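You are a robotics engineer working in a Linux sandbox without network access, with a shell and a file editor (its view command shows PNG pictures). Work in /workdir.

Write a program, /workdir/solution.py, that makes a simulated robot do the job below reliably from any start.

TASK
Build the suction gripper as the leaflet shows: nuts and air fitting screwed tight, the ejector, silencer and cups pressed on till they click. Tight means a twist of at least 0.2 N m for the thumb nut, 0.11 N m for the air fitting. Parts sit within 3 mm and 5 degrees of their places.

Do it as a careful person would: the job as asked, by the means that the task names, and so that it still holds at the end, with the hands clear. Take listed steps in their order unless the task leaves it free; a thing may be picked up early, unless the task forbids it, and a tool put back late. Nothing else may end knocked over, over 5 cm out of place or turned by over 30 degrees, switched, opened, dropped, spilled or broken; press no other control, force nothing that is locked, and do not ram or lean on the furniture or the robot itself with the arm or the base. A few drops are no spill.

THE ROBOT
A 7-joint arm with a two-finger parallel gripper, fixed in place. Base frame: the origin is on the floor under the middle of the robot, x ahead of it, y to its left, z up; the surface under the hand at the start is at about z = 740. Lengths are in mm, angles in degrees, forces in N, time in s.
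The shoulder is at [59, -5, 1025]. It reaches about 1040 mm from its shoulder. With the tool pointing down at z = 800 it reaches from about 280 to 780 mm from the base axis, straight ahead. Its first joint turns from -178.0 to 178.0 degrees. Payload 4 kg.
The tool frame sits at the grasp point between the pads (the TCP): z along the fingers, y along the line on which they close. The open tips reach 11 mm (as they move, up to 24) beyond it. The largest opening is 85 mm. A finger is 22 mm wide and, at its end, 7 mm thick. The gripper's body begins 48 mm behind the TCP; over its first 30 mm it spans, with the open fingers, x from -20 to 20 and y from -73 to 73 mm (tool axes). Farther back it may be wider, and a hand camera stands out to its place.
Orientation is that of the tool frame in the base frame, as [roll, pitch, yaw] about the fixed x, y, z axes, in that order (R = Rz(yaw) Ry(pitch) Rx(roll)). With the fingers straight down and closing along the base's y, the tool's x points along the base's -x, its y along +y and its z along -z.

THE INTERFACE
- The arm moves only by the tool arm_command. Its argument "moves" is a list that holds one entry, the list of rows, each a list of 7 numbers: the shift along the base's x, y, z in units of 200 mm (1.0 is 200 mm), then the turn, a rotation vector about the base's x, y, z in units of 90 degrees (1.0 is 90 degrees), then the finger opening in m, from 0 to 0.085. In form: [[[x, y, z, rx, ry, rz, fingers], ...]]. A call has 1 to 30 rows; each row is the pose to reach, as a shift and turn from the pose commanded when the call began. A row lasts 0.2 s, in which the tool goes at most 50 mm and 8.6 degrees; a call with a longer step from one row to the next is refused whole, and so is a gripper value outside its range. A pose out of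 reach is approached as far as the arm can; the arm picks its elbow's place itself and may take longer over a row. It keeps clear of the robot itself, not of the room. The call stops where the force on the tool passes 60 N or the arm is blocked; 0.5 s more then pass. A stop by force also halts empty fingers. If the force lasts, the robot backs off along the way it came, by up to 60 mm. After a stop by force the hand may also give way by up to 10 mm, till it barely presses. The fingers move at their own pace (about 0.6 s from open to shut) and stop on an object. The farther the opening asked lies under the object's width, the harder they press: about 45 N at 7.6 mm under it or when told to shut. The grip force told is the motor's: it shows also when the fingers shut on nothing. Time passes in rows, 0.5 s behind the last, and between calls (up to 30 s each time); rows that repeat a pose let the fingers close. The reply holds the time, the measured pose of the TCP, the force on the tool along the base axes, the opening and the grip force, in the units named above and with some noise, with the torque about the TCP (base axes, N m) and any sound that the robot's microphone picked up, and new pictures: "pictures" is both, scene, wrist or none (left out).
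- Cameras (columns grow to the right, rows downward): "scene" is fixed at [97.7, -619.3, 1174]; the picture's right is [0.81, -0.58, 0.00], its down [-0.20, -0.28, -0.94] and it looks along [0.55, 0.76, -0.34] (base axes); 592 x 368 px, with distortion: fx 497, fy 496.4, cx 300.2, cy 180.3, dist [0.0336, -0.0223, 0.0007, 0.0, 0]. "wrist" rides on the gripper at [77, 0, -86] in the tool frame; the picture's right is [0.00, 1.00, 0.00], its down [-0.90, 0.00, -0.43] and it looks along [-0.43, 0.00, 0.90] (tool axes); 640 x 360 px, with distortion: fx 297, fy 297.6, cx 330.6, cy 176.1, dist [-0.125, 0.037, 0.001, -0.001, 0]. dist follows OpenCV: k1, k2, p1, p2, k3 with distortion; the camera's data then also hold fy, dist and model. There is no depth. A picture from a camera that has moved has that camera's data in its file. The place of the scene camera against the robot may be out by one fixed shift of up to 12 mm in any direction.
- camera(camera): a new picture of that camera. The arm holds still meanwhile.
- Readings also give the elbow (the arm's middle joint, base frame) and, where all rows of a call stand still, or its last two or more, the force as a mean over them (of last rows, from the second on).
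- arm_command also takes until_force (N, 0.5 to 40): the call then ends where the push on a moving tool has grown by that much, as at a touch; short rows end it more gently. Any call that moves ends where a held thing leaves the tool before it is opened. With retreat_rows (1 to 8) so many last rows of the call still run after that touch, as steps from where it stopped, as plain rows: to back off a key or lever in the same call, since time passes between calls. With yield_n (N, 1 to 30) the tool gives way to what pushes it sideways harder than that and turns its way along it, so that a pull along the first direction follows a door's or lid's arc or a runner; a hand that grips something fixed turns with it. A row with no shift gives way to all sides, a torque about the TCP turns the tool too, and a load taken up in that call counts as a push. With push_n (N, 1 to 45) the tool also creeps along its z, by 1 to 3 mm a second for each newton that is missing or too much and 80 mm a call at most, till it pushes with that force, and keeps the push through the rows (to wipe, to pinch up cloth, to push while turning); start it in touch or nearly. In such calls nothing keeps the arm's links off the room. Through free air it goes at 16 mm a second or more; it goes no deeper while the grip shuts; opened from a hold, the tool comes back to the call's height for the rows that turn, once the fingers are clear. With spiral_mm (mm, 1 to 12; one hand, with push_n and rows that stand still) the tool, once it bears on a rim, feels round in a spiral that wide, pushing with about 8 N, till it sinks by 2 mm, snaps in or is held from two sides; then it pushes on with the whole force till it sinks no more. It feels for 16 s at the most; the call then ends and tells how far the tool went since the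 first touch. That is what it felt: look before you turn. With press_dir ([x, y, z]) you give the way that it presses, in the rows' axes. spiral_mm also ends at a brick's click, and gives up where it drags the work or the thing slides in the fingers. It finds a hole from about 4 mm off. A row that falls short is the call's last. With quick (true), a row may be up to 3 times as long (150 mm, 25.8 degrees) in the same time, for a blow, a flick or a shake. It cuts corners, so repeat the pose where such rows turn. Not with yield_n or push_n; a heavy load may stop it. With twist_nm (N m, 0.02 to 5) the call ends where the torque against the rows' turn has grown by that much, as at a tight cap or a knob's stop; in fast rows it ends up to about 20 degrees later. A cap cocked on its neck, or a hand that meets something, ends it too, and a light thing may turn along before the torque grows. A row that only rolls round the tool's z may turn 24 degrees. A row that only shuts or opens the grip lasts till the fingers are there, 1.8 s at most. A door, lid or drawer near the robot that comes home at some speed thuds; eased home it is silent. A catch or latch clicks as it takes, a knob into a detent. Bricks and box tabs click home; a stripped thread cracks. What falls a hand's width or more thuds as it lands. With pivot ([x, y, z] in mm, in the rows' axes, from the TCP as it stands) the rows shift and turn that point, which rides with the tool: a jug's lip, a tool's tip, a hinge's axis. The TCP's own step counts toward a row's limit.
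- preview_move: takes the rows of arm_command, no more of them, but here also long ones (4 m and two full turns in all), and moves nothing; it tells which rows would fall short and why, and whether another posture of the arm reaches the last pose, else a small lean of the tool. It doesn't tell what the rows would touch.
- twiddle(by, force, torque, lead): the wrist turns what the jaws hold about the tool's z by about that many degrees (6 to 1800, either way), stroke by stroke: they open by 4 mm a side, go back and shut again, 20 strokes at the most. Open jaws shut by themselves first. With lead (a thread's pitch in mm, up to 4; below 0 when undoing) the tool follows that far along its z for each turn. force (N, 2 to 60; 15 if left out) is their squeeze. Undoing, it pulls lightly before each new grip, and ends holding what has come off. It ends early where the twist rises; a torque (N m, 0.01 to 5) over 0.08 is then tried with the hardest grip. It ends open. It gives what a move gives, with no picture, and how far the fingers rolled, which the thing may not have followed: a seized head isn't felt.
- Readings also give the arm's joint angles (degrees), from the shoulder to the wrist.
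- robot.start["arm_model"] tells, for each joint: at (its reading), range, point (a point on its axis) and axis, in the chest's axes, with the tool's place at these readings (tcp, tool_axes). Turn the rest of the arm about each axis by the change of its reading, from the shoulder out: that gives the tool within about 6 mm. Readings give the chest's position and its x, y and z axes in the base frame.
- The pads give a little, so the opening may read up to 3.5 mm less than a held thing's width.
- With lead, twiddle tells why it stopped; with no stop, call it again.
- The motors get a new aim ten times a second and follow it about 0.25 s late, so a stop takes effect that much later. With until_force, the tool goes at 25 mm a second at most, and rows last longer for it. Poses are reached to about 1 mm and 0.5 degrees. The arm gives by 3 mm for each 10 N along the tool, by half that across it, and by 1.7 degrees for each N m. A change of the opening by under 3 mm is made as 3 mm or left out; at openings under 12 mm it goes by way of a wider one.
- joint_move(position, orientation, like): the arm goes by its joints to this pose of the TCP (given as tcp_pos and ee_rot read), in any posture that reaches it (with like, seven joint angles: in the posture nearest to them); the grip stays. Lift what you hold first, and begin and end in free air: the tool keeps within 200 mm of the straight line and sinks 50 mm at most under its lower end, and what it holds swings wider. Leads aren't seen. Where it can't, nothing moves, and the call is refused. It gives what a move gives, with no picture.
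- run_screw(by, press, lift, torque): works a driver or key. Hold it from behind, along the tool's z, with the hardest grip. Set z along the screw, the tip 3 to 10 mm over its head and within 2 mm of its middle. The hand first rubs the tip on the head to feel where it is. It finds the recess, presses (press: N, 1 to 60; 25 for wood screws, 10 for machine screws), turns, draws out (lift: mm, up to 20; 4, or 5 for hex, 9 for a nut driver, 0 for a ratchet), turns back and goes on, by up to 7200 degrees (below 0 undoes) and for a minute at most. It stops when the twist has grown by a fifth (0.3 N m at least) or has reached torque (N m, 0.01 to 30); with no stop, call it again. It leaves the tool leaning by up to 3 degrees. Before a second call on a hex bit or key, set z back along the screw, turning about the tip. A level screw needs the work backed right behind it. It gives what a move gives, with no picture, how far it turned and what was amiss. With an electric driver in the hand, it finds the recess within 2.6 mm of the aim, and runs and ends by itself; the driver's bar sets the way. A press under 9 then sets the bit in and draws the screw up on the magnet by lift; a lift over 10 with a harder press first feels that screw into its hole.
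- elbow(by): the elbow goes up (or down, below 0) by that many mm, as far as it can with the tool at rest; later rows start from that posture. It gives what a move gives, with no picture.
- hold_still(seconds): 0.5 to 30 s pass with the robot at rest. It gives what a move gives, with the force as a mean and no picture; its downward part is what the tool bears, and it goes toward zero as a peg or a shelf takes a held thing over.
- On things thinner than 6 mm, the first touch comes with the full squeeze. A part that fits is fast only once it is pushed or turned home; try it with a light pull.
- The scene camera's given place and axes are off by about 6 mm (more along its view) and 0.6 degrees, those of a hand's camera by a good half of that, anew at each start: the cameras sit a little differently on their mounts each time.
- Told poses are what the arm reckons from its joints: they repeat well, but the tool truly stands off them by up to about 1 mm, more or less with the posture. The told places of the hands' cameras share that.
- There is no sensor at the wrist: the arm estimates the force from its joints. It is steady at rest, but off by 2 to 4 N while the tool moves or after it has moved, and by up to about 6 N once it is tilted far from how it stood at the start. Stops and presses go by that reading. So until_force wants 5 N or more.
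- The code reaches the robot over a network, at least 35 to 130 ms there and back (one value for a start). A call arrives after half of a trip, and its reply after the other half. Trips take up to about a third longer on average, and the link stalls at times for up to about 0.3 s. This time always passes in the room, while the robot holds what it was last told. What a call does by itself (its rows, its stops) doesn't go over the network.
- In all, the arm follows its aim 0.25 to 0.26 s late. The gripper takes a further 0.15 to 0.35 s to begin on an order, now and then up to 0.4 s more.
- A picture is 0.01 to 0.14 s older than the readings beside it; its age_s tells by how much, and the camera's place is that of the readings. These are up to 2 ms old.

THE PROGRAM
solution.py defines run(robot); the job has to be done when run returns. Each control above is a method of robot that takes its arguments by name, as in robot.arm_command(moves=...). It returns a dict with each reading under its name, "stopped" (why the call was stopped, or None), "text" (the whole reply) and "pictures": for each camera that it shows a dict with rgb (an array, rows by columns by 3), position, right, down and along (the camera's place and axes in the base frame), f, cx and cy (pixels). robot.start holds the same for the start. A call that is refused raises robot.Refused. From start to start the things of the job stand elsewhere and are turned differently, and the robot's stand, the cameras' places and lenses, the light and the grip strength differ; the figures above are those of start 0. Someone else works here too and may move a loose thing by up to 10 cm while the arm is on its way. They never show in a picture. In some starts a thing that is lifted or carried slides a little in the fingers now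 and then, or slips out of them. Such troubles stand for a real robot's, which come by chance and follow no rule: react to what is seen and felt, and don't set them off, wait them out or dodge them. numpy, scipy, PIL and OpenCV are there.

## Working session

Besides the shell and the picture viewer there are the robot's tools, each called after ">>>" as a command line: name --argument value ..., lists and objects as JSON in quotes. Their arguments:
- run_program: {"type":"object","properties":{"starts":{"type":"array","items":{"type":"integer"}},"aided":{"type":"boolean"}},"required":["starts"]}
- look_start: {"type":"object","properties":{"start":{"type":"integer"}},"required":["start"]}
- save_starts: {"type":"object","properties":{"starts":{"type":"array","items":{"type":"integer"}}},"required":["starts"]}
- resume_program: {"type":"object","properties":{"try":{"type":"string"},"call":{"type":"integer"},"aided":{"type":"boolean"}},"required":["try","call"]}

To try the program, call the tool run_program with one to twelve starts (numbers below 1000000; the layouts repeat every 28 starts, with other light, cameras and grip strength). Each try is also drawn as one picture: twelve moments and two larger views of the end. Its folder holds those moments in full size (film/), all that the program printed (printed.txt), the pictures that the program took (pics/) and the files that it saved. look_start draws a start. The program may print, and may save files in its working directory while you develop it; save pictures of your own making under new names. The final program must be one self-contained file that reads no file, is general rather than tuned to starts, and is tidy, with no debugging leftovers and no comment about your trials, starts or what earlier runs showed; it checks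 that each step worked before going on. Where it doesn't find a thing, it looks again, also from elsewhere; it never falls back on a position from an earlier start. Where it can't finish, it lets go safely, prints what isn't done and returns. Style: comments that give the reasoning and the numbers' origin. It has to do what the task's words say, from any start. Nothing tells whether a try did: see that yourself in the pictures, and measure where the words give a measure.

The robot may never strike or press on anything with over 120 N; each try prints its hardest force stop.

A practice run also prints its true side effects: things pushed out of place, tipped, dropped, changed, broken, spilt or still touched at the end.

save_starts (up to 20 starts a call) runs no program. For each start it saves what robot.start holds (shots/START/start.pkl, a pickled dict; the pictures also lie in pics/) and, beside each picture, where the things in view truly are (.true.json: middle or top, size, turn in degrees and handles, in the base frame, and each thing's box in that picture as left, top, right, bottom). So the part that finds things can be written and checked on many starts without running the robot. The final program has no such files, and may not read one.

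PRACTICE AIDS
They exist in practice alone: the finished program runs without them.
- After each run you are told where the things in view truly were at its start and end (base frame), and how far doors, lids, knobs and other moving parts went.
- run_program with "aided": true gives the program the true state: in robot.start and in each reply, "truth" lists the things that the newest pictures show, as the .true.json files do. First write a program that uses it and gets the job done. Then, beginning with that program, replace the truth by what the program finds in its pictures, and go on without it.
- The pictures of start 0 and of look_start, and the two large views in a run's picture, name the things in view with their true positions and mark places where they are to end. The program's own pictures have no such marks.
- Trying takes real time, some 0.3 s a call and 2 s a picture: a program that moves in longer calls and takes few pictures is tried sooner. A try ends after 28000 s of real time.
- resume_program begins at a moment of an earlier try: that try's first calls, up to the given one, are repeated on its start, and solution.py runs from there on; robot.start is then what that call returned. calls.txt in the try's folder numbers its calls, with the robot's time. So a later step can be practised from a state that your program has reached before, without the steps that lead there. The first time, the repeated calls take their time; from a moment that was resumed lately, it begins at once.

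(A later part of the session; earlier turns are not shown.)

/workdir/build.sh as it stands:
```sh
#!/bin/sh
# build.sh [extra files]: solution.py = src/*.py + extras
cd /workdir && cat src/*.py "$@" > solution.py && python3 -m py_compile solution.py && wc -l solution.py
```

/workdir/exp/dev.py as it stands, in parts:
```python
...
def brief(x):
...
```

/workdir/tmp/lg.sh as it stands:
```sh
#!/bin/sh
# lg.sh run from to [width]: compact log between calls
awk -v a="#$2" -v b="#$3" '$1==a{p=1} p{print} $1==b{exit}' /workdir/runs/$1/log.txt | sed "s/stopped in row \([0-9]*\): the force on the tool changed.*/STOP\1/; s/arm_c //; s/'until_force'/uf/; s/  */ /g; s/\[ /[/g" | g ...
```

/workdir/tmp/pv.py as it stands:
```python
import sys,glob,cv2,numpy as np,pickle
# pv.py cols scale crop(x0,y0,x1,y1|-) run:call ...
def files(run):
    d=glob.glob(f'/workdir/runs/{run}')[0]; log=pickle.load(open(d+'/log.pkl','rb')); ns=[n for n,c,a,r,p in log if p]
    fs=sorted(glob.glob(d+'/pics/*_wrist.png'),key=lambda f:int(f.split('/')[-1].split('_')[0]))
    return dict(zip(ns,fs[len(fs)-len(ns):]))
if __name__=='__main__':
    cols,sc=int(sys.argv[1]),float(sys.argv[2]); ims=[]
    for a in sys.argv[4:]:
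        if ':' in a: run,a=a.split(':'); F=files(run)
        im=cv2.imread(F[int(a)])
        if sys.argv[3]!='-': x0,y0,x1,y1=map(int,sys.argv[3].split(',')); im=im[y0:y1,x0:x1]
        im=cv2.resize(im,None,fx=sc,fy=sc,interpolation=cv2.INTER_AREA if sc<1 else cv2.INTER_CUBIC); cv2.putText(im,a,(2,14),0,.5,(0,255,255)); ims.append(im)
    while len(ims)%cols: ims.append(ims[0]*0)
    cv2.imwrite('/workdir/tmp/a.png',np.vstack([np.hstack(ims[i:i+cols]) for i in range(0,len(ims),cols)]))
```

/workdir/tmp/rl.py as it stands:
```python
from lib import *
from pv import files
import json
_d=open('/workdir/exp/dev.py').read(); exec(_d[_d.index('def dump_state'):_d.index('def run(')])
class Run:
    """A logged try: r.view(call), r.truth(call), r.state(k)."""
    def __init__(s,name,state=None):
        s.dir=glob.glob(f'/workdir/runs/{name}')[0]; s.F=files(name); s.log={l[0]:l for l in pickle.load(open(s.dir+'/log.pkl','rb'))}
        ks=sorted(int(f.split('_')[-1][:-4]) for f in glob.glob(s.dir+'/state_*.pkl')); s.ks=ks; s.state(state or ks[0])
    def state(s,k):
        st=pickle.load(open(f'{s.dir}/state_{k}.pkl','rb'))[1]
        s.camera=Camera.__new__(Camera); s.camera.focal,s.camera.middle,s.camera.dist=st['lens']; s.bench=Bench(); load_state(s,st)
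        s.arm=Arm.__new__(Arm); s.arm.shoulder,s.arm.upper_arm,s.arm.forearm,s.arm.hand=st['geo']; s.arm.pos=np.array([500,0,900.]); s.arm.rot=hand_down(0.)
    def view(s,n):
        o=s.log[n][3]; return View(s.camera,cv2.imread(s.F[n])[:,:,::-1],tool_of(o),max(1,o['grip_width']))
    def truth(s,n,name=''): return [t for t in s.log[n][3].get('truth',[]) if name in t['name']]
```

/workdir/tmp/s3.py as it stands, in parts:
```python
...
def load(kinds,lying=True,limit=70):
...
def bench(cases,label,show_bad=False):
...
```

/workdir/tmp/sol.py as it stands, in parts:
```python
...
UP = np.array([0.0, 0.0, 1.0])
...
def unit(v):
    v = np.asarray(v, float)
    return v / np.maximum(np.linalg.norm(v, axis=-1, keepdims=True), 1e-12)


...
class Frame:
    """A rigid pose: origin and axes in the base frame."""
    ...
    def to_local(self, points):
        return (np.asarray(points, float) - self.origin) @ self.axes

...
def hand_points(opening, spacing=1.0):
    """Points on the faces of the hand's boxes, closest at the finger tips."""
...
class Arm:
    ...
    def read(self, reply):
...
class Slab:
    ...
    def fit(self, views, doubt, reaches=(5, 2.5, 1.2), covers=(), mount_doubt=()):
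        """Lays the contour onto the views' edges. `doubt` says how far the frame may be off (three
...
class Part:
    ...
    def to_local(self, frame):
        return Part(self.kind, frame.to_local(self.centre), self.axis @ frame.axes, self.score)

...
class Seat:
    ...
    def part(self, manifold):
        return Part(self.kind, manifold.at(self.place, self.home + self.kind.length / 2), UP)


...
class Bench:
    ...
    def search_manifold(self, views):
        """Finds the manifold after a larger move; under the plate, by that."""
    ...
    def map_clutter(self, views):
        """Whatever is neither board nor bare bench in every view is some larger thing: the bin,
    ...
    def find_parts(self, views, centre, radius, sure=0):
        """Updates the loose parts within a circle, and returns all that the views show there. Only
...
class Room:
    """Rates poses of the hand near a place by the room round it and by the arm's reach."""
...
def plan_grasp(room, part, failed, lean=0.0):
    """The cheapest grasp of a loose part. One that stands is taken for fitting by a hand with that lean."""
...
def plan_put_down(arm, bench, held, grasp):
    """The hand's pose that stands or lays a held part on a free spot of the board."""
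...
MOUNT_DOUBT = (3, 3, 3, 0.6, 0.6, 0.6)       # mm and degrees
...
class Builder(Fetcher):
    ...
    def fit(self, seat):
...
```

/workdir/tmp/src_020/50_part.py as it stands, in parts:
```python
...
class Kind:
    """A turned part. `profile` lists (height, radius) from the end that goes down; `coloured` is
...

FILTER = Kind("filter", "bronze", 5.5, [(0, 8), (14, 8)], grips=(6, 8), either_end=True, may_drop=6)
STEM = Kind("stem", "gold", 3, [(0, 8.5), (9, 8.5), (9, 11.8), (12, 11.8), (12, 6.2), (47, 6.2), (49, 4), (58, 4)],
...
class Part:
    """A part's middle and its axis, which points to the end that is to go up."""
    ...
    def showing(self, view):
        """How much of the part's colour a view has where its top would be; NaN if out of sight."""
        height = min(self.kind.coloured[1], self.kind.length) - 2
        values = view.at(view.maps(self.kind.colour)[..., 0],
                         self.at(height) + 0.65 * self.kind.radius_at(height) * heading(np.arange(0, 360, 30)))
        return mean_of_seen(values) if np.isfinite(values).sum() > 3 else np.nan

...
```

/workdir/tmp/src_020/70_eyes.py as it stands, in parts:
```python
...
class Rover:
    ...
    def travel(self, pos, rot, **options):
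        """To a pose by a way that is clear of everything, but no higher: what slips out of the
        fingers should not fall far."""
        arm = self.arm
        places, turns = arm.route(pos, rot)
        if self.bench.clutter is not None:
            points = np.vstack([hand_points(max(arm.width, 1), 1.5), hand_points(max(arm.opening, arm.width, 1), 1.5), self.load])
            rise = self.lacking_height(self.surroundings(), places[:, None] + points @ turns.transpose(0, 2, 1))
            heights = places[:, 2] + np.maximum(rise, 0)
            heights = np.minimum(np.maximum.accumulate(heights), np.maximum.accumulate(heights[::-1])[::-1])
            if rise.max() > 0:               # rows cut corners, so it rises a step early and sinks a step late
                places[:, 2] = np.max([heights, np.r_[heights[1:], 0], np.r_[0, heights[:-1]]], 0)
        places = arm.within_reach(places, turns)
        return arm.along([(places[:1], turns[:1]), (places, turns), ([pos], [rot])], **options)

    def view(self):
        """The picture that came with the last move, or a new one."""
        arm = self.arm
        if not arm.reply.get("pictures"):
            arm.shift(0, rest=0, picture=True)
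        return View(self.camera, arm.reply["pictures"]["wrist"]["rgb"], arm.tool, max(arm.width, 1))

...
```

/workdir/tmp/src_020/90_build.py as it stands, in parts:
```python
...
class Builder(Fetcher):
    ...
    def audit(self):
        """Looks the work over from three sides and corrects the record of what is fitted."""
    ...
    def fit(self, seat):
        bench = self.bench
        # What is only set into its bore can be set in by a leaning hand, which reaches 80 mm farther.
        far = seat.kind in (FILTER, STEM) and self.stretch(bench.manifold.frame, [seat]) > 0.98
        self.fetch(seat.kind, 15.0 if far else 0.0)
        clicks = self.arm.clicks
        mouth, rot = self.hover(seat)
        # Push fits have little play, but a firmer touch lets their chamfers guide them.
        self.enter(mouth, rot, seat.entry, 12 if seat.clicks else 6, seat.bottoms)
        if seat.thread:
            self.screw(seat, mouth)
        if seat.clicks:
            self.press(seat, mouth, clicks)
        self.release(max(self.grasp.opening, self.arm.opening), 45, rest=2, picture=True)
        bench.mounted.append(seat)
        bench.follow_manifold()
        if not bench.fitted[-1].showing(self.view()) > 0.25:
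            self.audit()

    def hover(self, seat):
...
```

```bash
cd /workdir && for a in "20 29" "22 94" "23 408" "25 149" "25 392" "96 43" "96 199" "64 81"; do set -- $a; echo "--- $1 $2"; grep -B7 -A14 "^ *#$2 " runs/020_start$1/log.txt | grep "take <\|found\|#$2 \|#$(($2-1)) \|!!" | sed 's/  */ /g' | cut -c1-210; done
```

```text
--- 20 29
 found 1s <filter [541. 313.3 755.6] ax[ 0 0 100] s0.40> <stem [496.5 306.7 777.6] ax[ 0 0 100] s0.49> | gone filter stem
 > take <filter [541. 313.3 755.6] ax[ 0 0 100] s0.40> <G0 [541. 313.3 778.8] lean0 yaw-30 w16/29 c0.0 d0.0>
 #28 t111.0 arm_c 7 {'until_force': 8} [540. 311.5 779.4] F [0.4 0.2 6.5] w31.2 g1.3 
 #29 t112.4 arm_c 1 [542.7 317.2 786.8] F [-0. 2.2 10.2] w0.0 g28.6 
 !! take Mishap('the fingers do not hold what they should')
 found 2s <filter [539.2 310.8 755.6] ax[ 0 0 100] s0.40> <stem [529.5 280.9 757.7] ax[ 94 -31 -16] s0.35> | gone filter stem
 > take <filter [539.2 310.8 755.6] ax[ 0 0 100] s0.40> <G0 [539.2 310.8 778.8] lean0 yaw60 w16/29 c0.7 d0.0>
--- 22 94
 found 2s <filter [762.8 187.4 756.9] ax[ 0 0 100] s0.47> <stem [770.8 138.3 778.9] ax[ 0 0 100] s0.51> | gone filter stem
 > take <filter [762.8 187.4 756.9] ax[ 0 0 100] s0.47> <G1 [763.6 186.9 777.7] lean20 yaw-30 w16/29 c14.3 d0.5>
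 #93 t267.9 arm_c 5 {'until_force': 8} [763.5 187.4 777.6] F [ 1. -0.2 0.8] w28.8 g0.1 
 #94 t269.1 arm_c 1 [763.8 186.4 778.1] F [ 0.8 -0.2 0.7] w0.0 g27.2 
 !! take Mishap('the fingers do not hold what they should')
 found 7s <filter [735.9 202.5 756.9] ax[ 0 0 100] s0.49> <stem [770.8 138.2 778.9] ax[ 0 0 100] s0.51> | gone filter stem
 > take <filter [735.9 202.5 756.9] ax[ 0 0 100] s0.49> <G0 [735.9 202.5 780.2] lean0 yaw-0 w16/29 c2.9 d0.0>
--- 23 408
 > take <cup [754.4 30.8 764.6] ax[ 0 0 100] s0.53> <G0 [754.4 30.8 785. ] lean0 yaw-15 w32/45 c1.5 d0.0>
 #407 t1521.4 arm_c 1 [754.8 30.5 785.6] F [-1.4 1.3 2.5] w20.8 g41.0 
 #408 t1522.8 arm_c 3 [754.3 30.2 797.1] F [-1.8 0.8 1.8] w0.0 g31.1 stopped in row 3: the held thing left the tool; the commanded pose is now the measured one
 !! take Mishap('the fingers do not hold what they should')
 found 3s | gone
--- 25 149
 found 4s <stem [703.6 -69.2 779.1] ax[ 0 0 100] s0.50> | gone stem
 > take <stem [703.6 -69.2 779.1] ax[ 0 0 100] s0.50> <G0 [703.6 -69.2 798.4] lean0 yaw30 w12/25 c0.0 d0.0>
 #148 t436.0 arm_c 5 {'until_force': 8} [704.1 -69.3 798.3] F [-1.1 1. 0.7] w25.5 g0.0 
 #149 t437.2 arm_c 1 [704.2 -69. 798.6] F [-1.3 0.5 0.5] w0.0 g26.2 
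 !! take Mishap('the fingers do not hold what they should')
 found 3s <stem [740.3 -98.6 750.2] ax[ 24 -95 -21] s0.39> | gone stem
--- 25 392
 found 1s <cup [ 394.7 -177.1 765.2] ax[ 0 0 100] s0.50> <silencer [ 450.9 -146.9 761.9] ax[-91 40 -1] s0.35> | gone cup silencer
 > take <silencer [ 450.9 -146.9 761.9] ax[-91 40 -1] s0.35> <G2 [ 450.8 -146.9 777.9] lean0 yaw-24 w23/36 c24.0 d0.0>
 #391 t1527.5 arm_c 5 {'until_force': 8} [ 451.2 -147.3 778.2] F [-0.3 1.1 2.5] w36.5 g0.0 
 #392 t1528.7 arm_c 1 [ 451.2 -147.3 778.2] F [-0.3 1. 2.6] w0.0 g26.4 
 !! take Mishap('the fingers do not hold what they should')
 found 1s <cup [ 394.8 -177.1 765.2] ax[ 0 0 100] s0.50> | gone cup silencer
--- 96 43
 found 4s <filter [420.7 451.6 746.9] ax[ 0 0 100] s0.45> | gone filter
 > take <filter [420.7 451.6 746.9] ax[ 0 0 100] s0.45> <G0 [420.7 451.6 770.1] lean0 yaw90 w16/29 c7.0 d0.0>
 #42 t147.9 arm_c 5 {'until_force': 8} [420.4 451.7 770. ] F [ 0.9 -0.4 0.7] w29.3 g0.0 
 #43 t149.3 arm_c 1 [420.4 451.7 770.1] F [ 1. -0.5 0.8] w0.0 g24.3 
 !! take Mishap('the fingers do not hold what they should')
 found 1s <filter [418. 504.1 746.9] ax[ 0 0 100] s0.40> | gone filter
--- 96 199
 found 2s <stem [498.2 494.6 749.2] ax[-18 97 -18] s0.21> | gone stem
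 > take <stem [498.2 494.6 749.2] ax[-18 97 -18] s0.21> <G2 [500.1 484.9 767.4] lean40 yaw101 w12/25 c25.3 d0.0>
 #198 t553.5 arm_c 14 [500.4 484.8 788.3] F [ 2.8 -0.5 2.5] w24.8 g0.3 
 #199 t554.6 arm_c 5 {'until_force': 9} [501.1 485. 787.8] F [ 1.7 -0.2 0.7] w24.4 g0.0 stopped in row 3: the force on the tool changed by as much as was asked; the commanded pose now lies on the row's line, as
 !! take Mishap('the hand met something')
 found 2s <stem [498.1 494.5 749.1] ax[-18 97 -17] s0.23> | gone stem
 > take <stem [498.1 494.5 749.1] ax[-18 97 -17] s0.23> <G2 [493.5 489.6 770.3] lean18 yaw105 w12/19 c27.8 d0.0>
--- 64 81
 found 3s <filter [482.3 315. 756.7] ax[ 0 0 100] s0.40> | gone filter
 > take <filter [482.3 315. 756.7] ax[ 0 0 100] s0.40> <G1 [482.3 309.4 777.2] lean10 yaw90 w16/29 c16.4 d0.1>
 #80 t237.6 arm_c 5 {'until_force': 8} [482.2 309.7 777.1] F [ 1.3 -0.4 2. ] w28.8 g0.0 
 #81 t238.8 arm_c 1 [482.2 309.7 777.2] F [ 1.2 -0.3 2.1] w0.0 g29.9 
 !! take Mishap('the fingers do not hold what they should')
 found 3s <filter [419.7 304.9 756.7] ax[ 0 0 100] s0.39> | gone filter
```

```bash
cd /workdir && tmp/lg.sh 020_start20 22 35 200; python3 - <<'E'
import sys; sys.path.insert(0,'tmp')
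from pv import files
print([n for n in files('020_start20') if 20<n<40],[n for n in files('020_start96') if 190<n<210])
E
python3 tmp/pv.py 3 0.8 - 020_start20:23 24 25 32 33 34 020_start96:195 196 197
```

```text
 #22 t66.1 9 [645.4 310.3 909. ] F [0.2 -0.1 0.8] w85.1 g0.1 PIC 
slab [95. 63.1] 17 [644.2 13.9 786.7] yaw-93.02 tilt0.0 share0.88
slab [165 310] 12 [557.9 30.1 748.7] yaw-0.01 tilt0.0 share0.91
slab [92 38] 12 [471.9 18.1 763. ] yaw64.74 tilt0.1 share0.96
slab [92 38] 12 [471.9 18.1 763. ] yaw-115.26 tilt0.2 share0.96
found 151s <cup [553.8 -262.9 763.8] ax[0 0 100] s0.48> <cup [619. -226.7 763.8] ax[0 0 100] s0.46> <cup [454.8 -192.1 763.8] ax[0 0 100] s0.45> <cup [375.5 -149.8 753.7] ax[0 0 100] s0.38> <ejector [
=== STEP 1 fit filter (-32, 4.5)
> fetch filter 0.00
 > choose filter ()
 < plan_grasp <G0 [658.9 328.2 778.8] lean0 yaw-75 w16/29 c0.6 d0.0>
 < plan_grasp <G0 [676.3 290.2 778.8] lean0 yaw-75 w16/29 c0.5 d0.0>
 < plan_grasp <G0 [540.6 314.1 778.8] lean0 yaw-15 w16/29 c0.0 d0.0>
 < plan_grasp <G0 [450.8 228.5 778.9] lean0 yaw-60 w16/29 c0.0 d0.0>
 < choose <filter [540.6 314.1 755.6] ax[0 0 100] s0.36>
 #23 t98.1 7 [528.2 225.8 838.1] F [-0.7 -0.4 1.8] w85.1 g0.1 PIC 
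 #24 t100.5 8 [593.9 349.9 841.2] F [1. -1.1 2.5] w85.1 g0.0 PIC 
 #25 t102.4 6 [454.5 339.2 838. ] F [1.3 -0.3 0.2] w85.1 g0.0 PIC 
 found 1s <filter [541. 313.3 755.6] ax[0 0 100] s0.40> <stem [496.5 306.7 777.6] ax[0 0 100] s0.49> | gone filter stem
 < plan_grasp <G0 [541. 313.3 778.8] lean0 yaw-30 w16/29 c0.0 d0.0>
 > in_the_way <filter [541. 313.3 755.6] ax[0 0 100] s0.40> <G0 [541. 313.3 778.8] lean0 yaw-30 w16/29 c0.0 d0.0>
 #26 t107.4 13 [540.8 313. 799.1] F [-1.4 0.4 0.1] w29.3 g0.0 
 #27 t109.0 5 {uf: 9} [542.7 314.6 787.2] F [-0.5 1.4 4.4] w30.0 g0.1 
 #28 t111.0 7 {uf: 8} [540. 311.5 779.4] F [0.4 0.2 6.5] w31.2 g1.3 
 #29 t112.4 1 [542.7 317.2 786.8] F [-0. 2.2 10.2] w0.0 g28.6 
 !! take Mishap('the fingers do not hold what they should')
 > recover
 #30 t113.7 4 [542.7 317.2 786.8] F [-0.3 4.8 13.9] w0.0 g27.9 
 #31 t115.5 1 [543. 317.2 786.6] F [-1.8 1.1 1.1] w28.9 g0.0 
 #32 t116.7 3 [538.9 312.2 806.8] F [0.4 0.8 1.5] w28.9 g0.0 
 < recover [542.7 317.2 758.7]
 #33 t120.3 14 [529.4 224.3 837.5] F [1.6 -0.8 2. ] w85.1 g0.1 PIC 
 #34 t122.6 8 [593.9 348.5 841.1] F [-0.5 -1. 0.6] w85.1 g0.1 PIC 
 #35 t125.0 8 [454.8 338.6 837.8] F [1.7 0.2 0.8] w85.1 g0.1 PIC 
[21, 22, 23, 24, 25, 33, 34, 35] [194, 195, 196, 197, 203, 204, 205]Traceback (most recent call last):
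  File "/workdir/tmp/pv.py", line 11, in <module>
    im=cv2.imread(F[int(a)])
                  ~^^^^^^^^
KeyError: 32
```

View /workdir/tmp/a.png

```text
The path /workdir/tmp/a.png does not exist. Please provide a valid path.
```

```bash
cd /workdir && python3 tmp/pv.py 3 0.8 - 020_start20:23 24 25 33 34 35 020_start96:195 196 197
```

```text
(no output)
```

View /workdir/tmp/a.png

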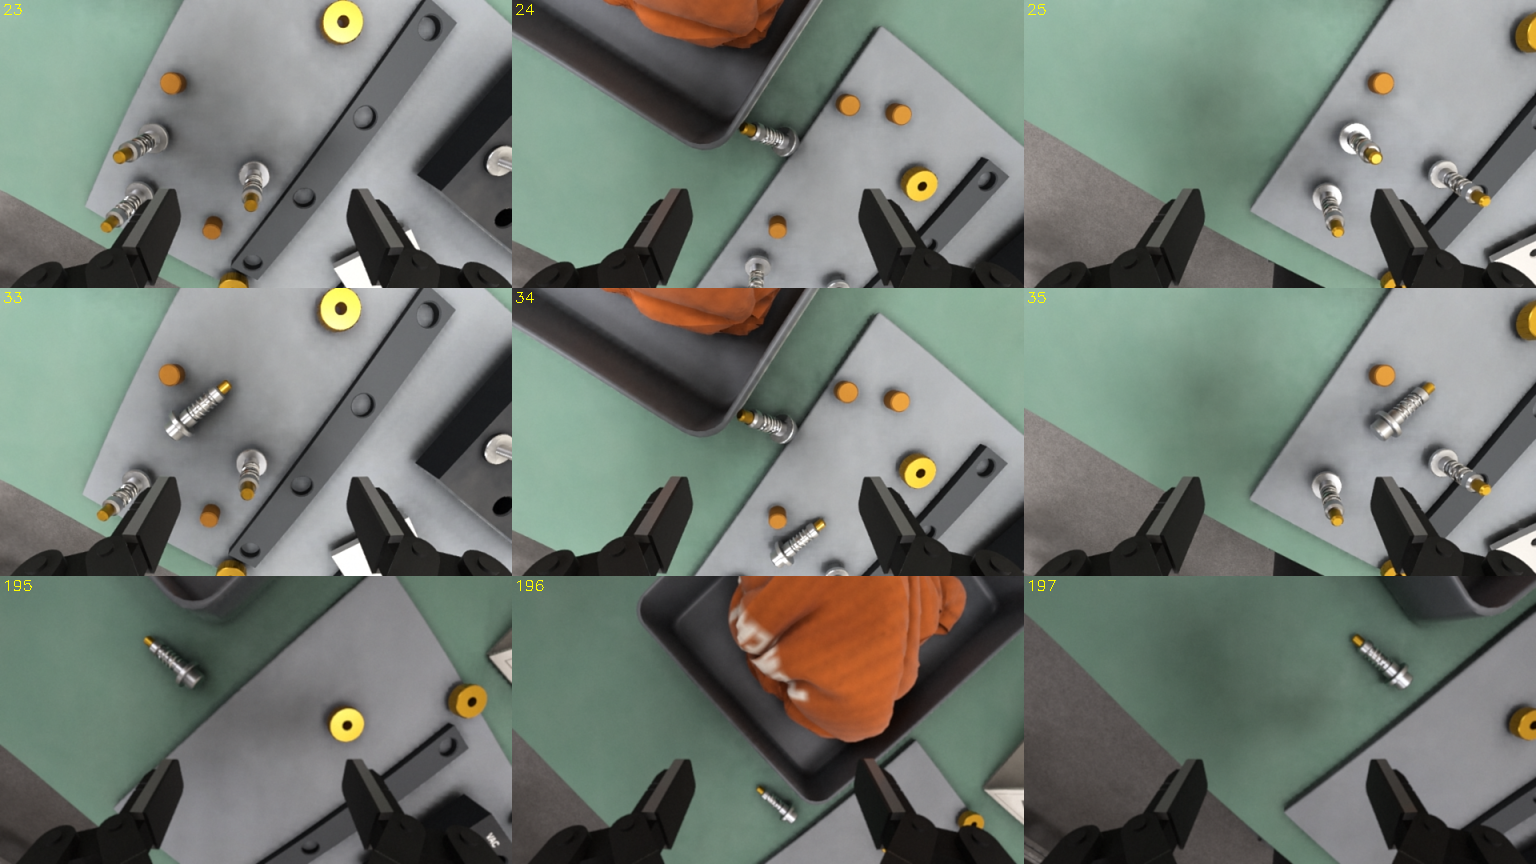

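```bash
cd /workdir && python3 - <<'E'
import re
def sub(f,a,b):
    s=open(f).read(); assert s.count(a)==1,(f,a,s.count(a)); open(f,'w').write(s.replace(a,b))
sub('src/70_eyes.py',"""            points = np.vstack([hand_points(max(arm.width, 1), 1.5), hand_points(max(arm.opening, arm.width, 1), 1.5), self.load])
""","""            # The fingers may open or close on the way, and closing tips reach up to 13 mm farther.
            points = np.vstack([hand_points(arm.width, 1.5), hand_points(arm.opening or arm.width, 1.5), self.load])
""")
sub('src/50_part.py','''FILTER = Kind("filter", "bronze", 5.5, [(0, 8), (14, 8)], grips=(6, 8), either_end=True, may_drop=6)''',
'''FILTER = Kind("filter", "bronze", 5.5, [(0, 7.6), (13.6, 7.6)], grips=(6, 8), either_end=True, may_drop=6)''')
sub('src/90_build.py',"""        if not bench.fitted[-1].showing(self.view()) > 0.25:
            self.audit()
""","""        part, view = bench.fitted[-1], self.view()
        stuck = seat.kind is FILTER and Part(FILTER, part.centre + 20 * UP, UP).showing(view) > 0.7   # in the bore's mouth
        if stuck or not part.showing(view) > 0.25:
            self.audit()
""")
E
for d in runs/019* runs/020*; do if grep -q draw_near $d/log.txt; then echo $d; grep "slab \[95" $d/log.txt | sed -n '12p;$p' | cut -c1-90; fi; done
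```

```text
runs/019_start44
 slab [95.  63.1] 1 [740.3  18.1 786.3] yaw88.23 tilt0.2 share0.39
 slab [95.  63.1] 3 [708.1  14.8 788.9] yaw-92.00 tilt0.0 share0.88
runs/020_start71
slab [95.  63.1] 17 [717.8  97.8 786.9] yaw170.52 tilt0.0 share0.89
 slab [95.  63.1] 3 [675.4 114.5 786.9] yaw146.39 tilt0.0 share0.72
```

```bash
cd /workdir && ./build.sh && awk 'length>120{print FILENAME":"FNR": "length}' src/*.py | tr '\n' ' '; python3 - <<'E'
import ast,re,collections
s=open('/workdir/solution.py').read(); t=ast.parse(s)
names=[n.name for n in ast.walk(t) if isinstance(n,(ast.FunctionDef,ast.ClassDef))]
attrs={n.attr for n in ast.walk(t) if isinstance(n,ast.Attribute) and isinstance(n.ctx,ast.Store)}
loads={n.attr for n in ast.walk(t) if isinstance(n,ast.Attribute) and isinstance(n.ctx,ast.Load)}|{n.id for n in ast.walk(t) if isinstance(n,ast.Name) and isinstance(n.ctx,ast.Load)}
print('\nunused defs',[n for n in names if n not in loads and not n.startswith('__')]); print('unused attrs',attrs-loads)
for f in ast.walk(t):
    if isinstance(f,ast.FunctionDef):
        st={n.id for n in ast.walk(f) if isinstance(n,ast.Name) and isinstance(n.ctx,ast.Store)}|{a.arg for a in f.args.args}
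        ld={n.id for n in ast.walk(f) if isinstance(n,ast.Name) and isinstance(n.ctx,ast.Load)}
        if st-ld-{'_','self'}: print(f.name,st-ld)
print([n.name for n in ast.walk(t) if isinstance(n,ast.FunctionDef) and not ast.get_docstring(n) and n.end_lineno-n.lineno>7])
E
```

```text
1905 solution.py
src/40_slab.py:122: 121 src/40_slab.py:154: 122 src/50_part.py:35: 121 src/50_part.py:82: 146 src/50_part.py:131: 146 src/50_part.py:198: 124 src/50_part.py:228: 141 src/60_bench.py:102: 129 src/60_bench.py:129: 121 src/60_bench.py:133: 125 src/60_bench.py:142: 125 src/60_bench.py:173: 133 src/60_bench.py:183: 121 src/65_plan.py:92: 123 src/65_plan.py:127: 123 src/65_plan.py:132: 140 src/65_plan.py:164: 128 src/65_plan.py:196: 125 src/65_plan.py:204: 125 src/65_plan.py:207: 122 src/70_eyes.py:91: 121 src/70_eyes.py:142: 124 src/70_eyes.py:153: 123 src/80_fetch.py:19: 121 src/90_build.py:125: 123 src/90_build.py:136: 132 src/90_build.py:203: 121 src/90_build.py:269: 124 src/90_build.py:283: 125 
unused defs []
unused attrs set()
reach_cost {'bend'}
['run', '__init__', 'read', '__init__', '__init__', '__init__', 'take', 'next_step', 'build', 'clear_up', 'fit', 'find_plate', 'fit_plate']
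```

```bash
cd /workdir && cp -r src tmp/src_pre_tidy && cd tmp && cat > reg.py <<'E'
# regression fingerprint of perception and planning
from rl import *
import hashlib
out=[]
D=pickle.load(open('insp.pkl','rb'))
for name,k,ns,place,T in [d for d in D if d[0]>='019'][::23]:
    r=Run(name,k); V=[r.view(n) for n in ns]; b=r.bench
    f=b.find_parts(V,place,72,sure=45); out+=[brief(p) for p in f]
    for p in f[:1]:
        g=plan_grasp(Room(r.arm,b,p.centre,leave_out=(p,)),p,[]); out.append(brief(g))
        if g:
            h=p.to_local(Frame(g.pos,g.rot)); h.centre[1]=0; h.axis=unit(h.axis*[1,0,1]); out.append(brief(plan_put_down(r.arm,b,h,g)))
r=Run('020_start21',1); V=[r.view(n) for n in range(12,23)]; b=r.bench
out.append(str(b.manifold.fit(V,(3,3,1,1,1,1),(3,2,1.2),mount_doubt=MOUNT_DOUBT))); out.append(str(b.manifold.frame.origin))
b.map_clutter(V); out.append(str(b.clutter.sum())); out.append(str(b.search_manifold(V))); out.append(str(b.manifold.frame.origin))
print(len(out),hashlib.md5('\n'.join(out).encode()).hexdigest()); open(sys.argv[1],'w').write('\n'.join(out))
E
time python3 reg.py reg_a.txt
```

```text
43 a90328f014875c921073abbf124483c1
real	0m31.318s
user	0m31.772s
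sys	0m0.470s
```

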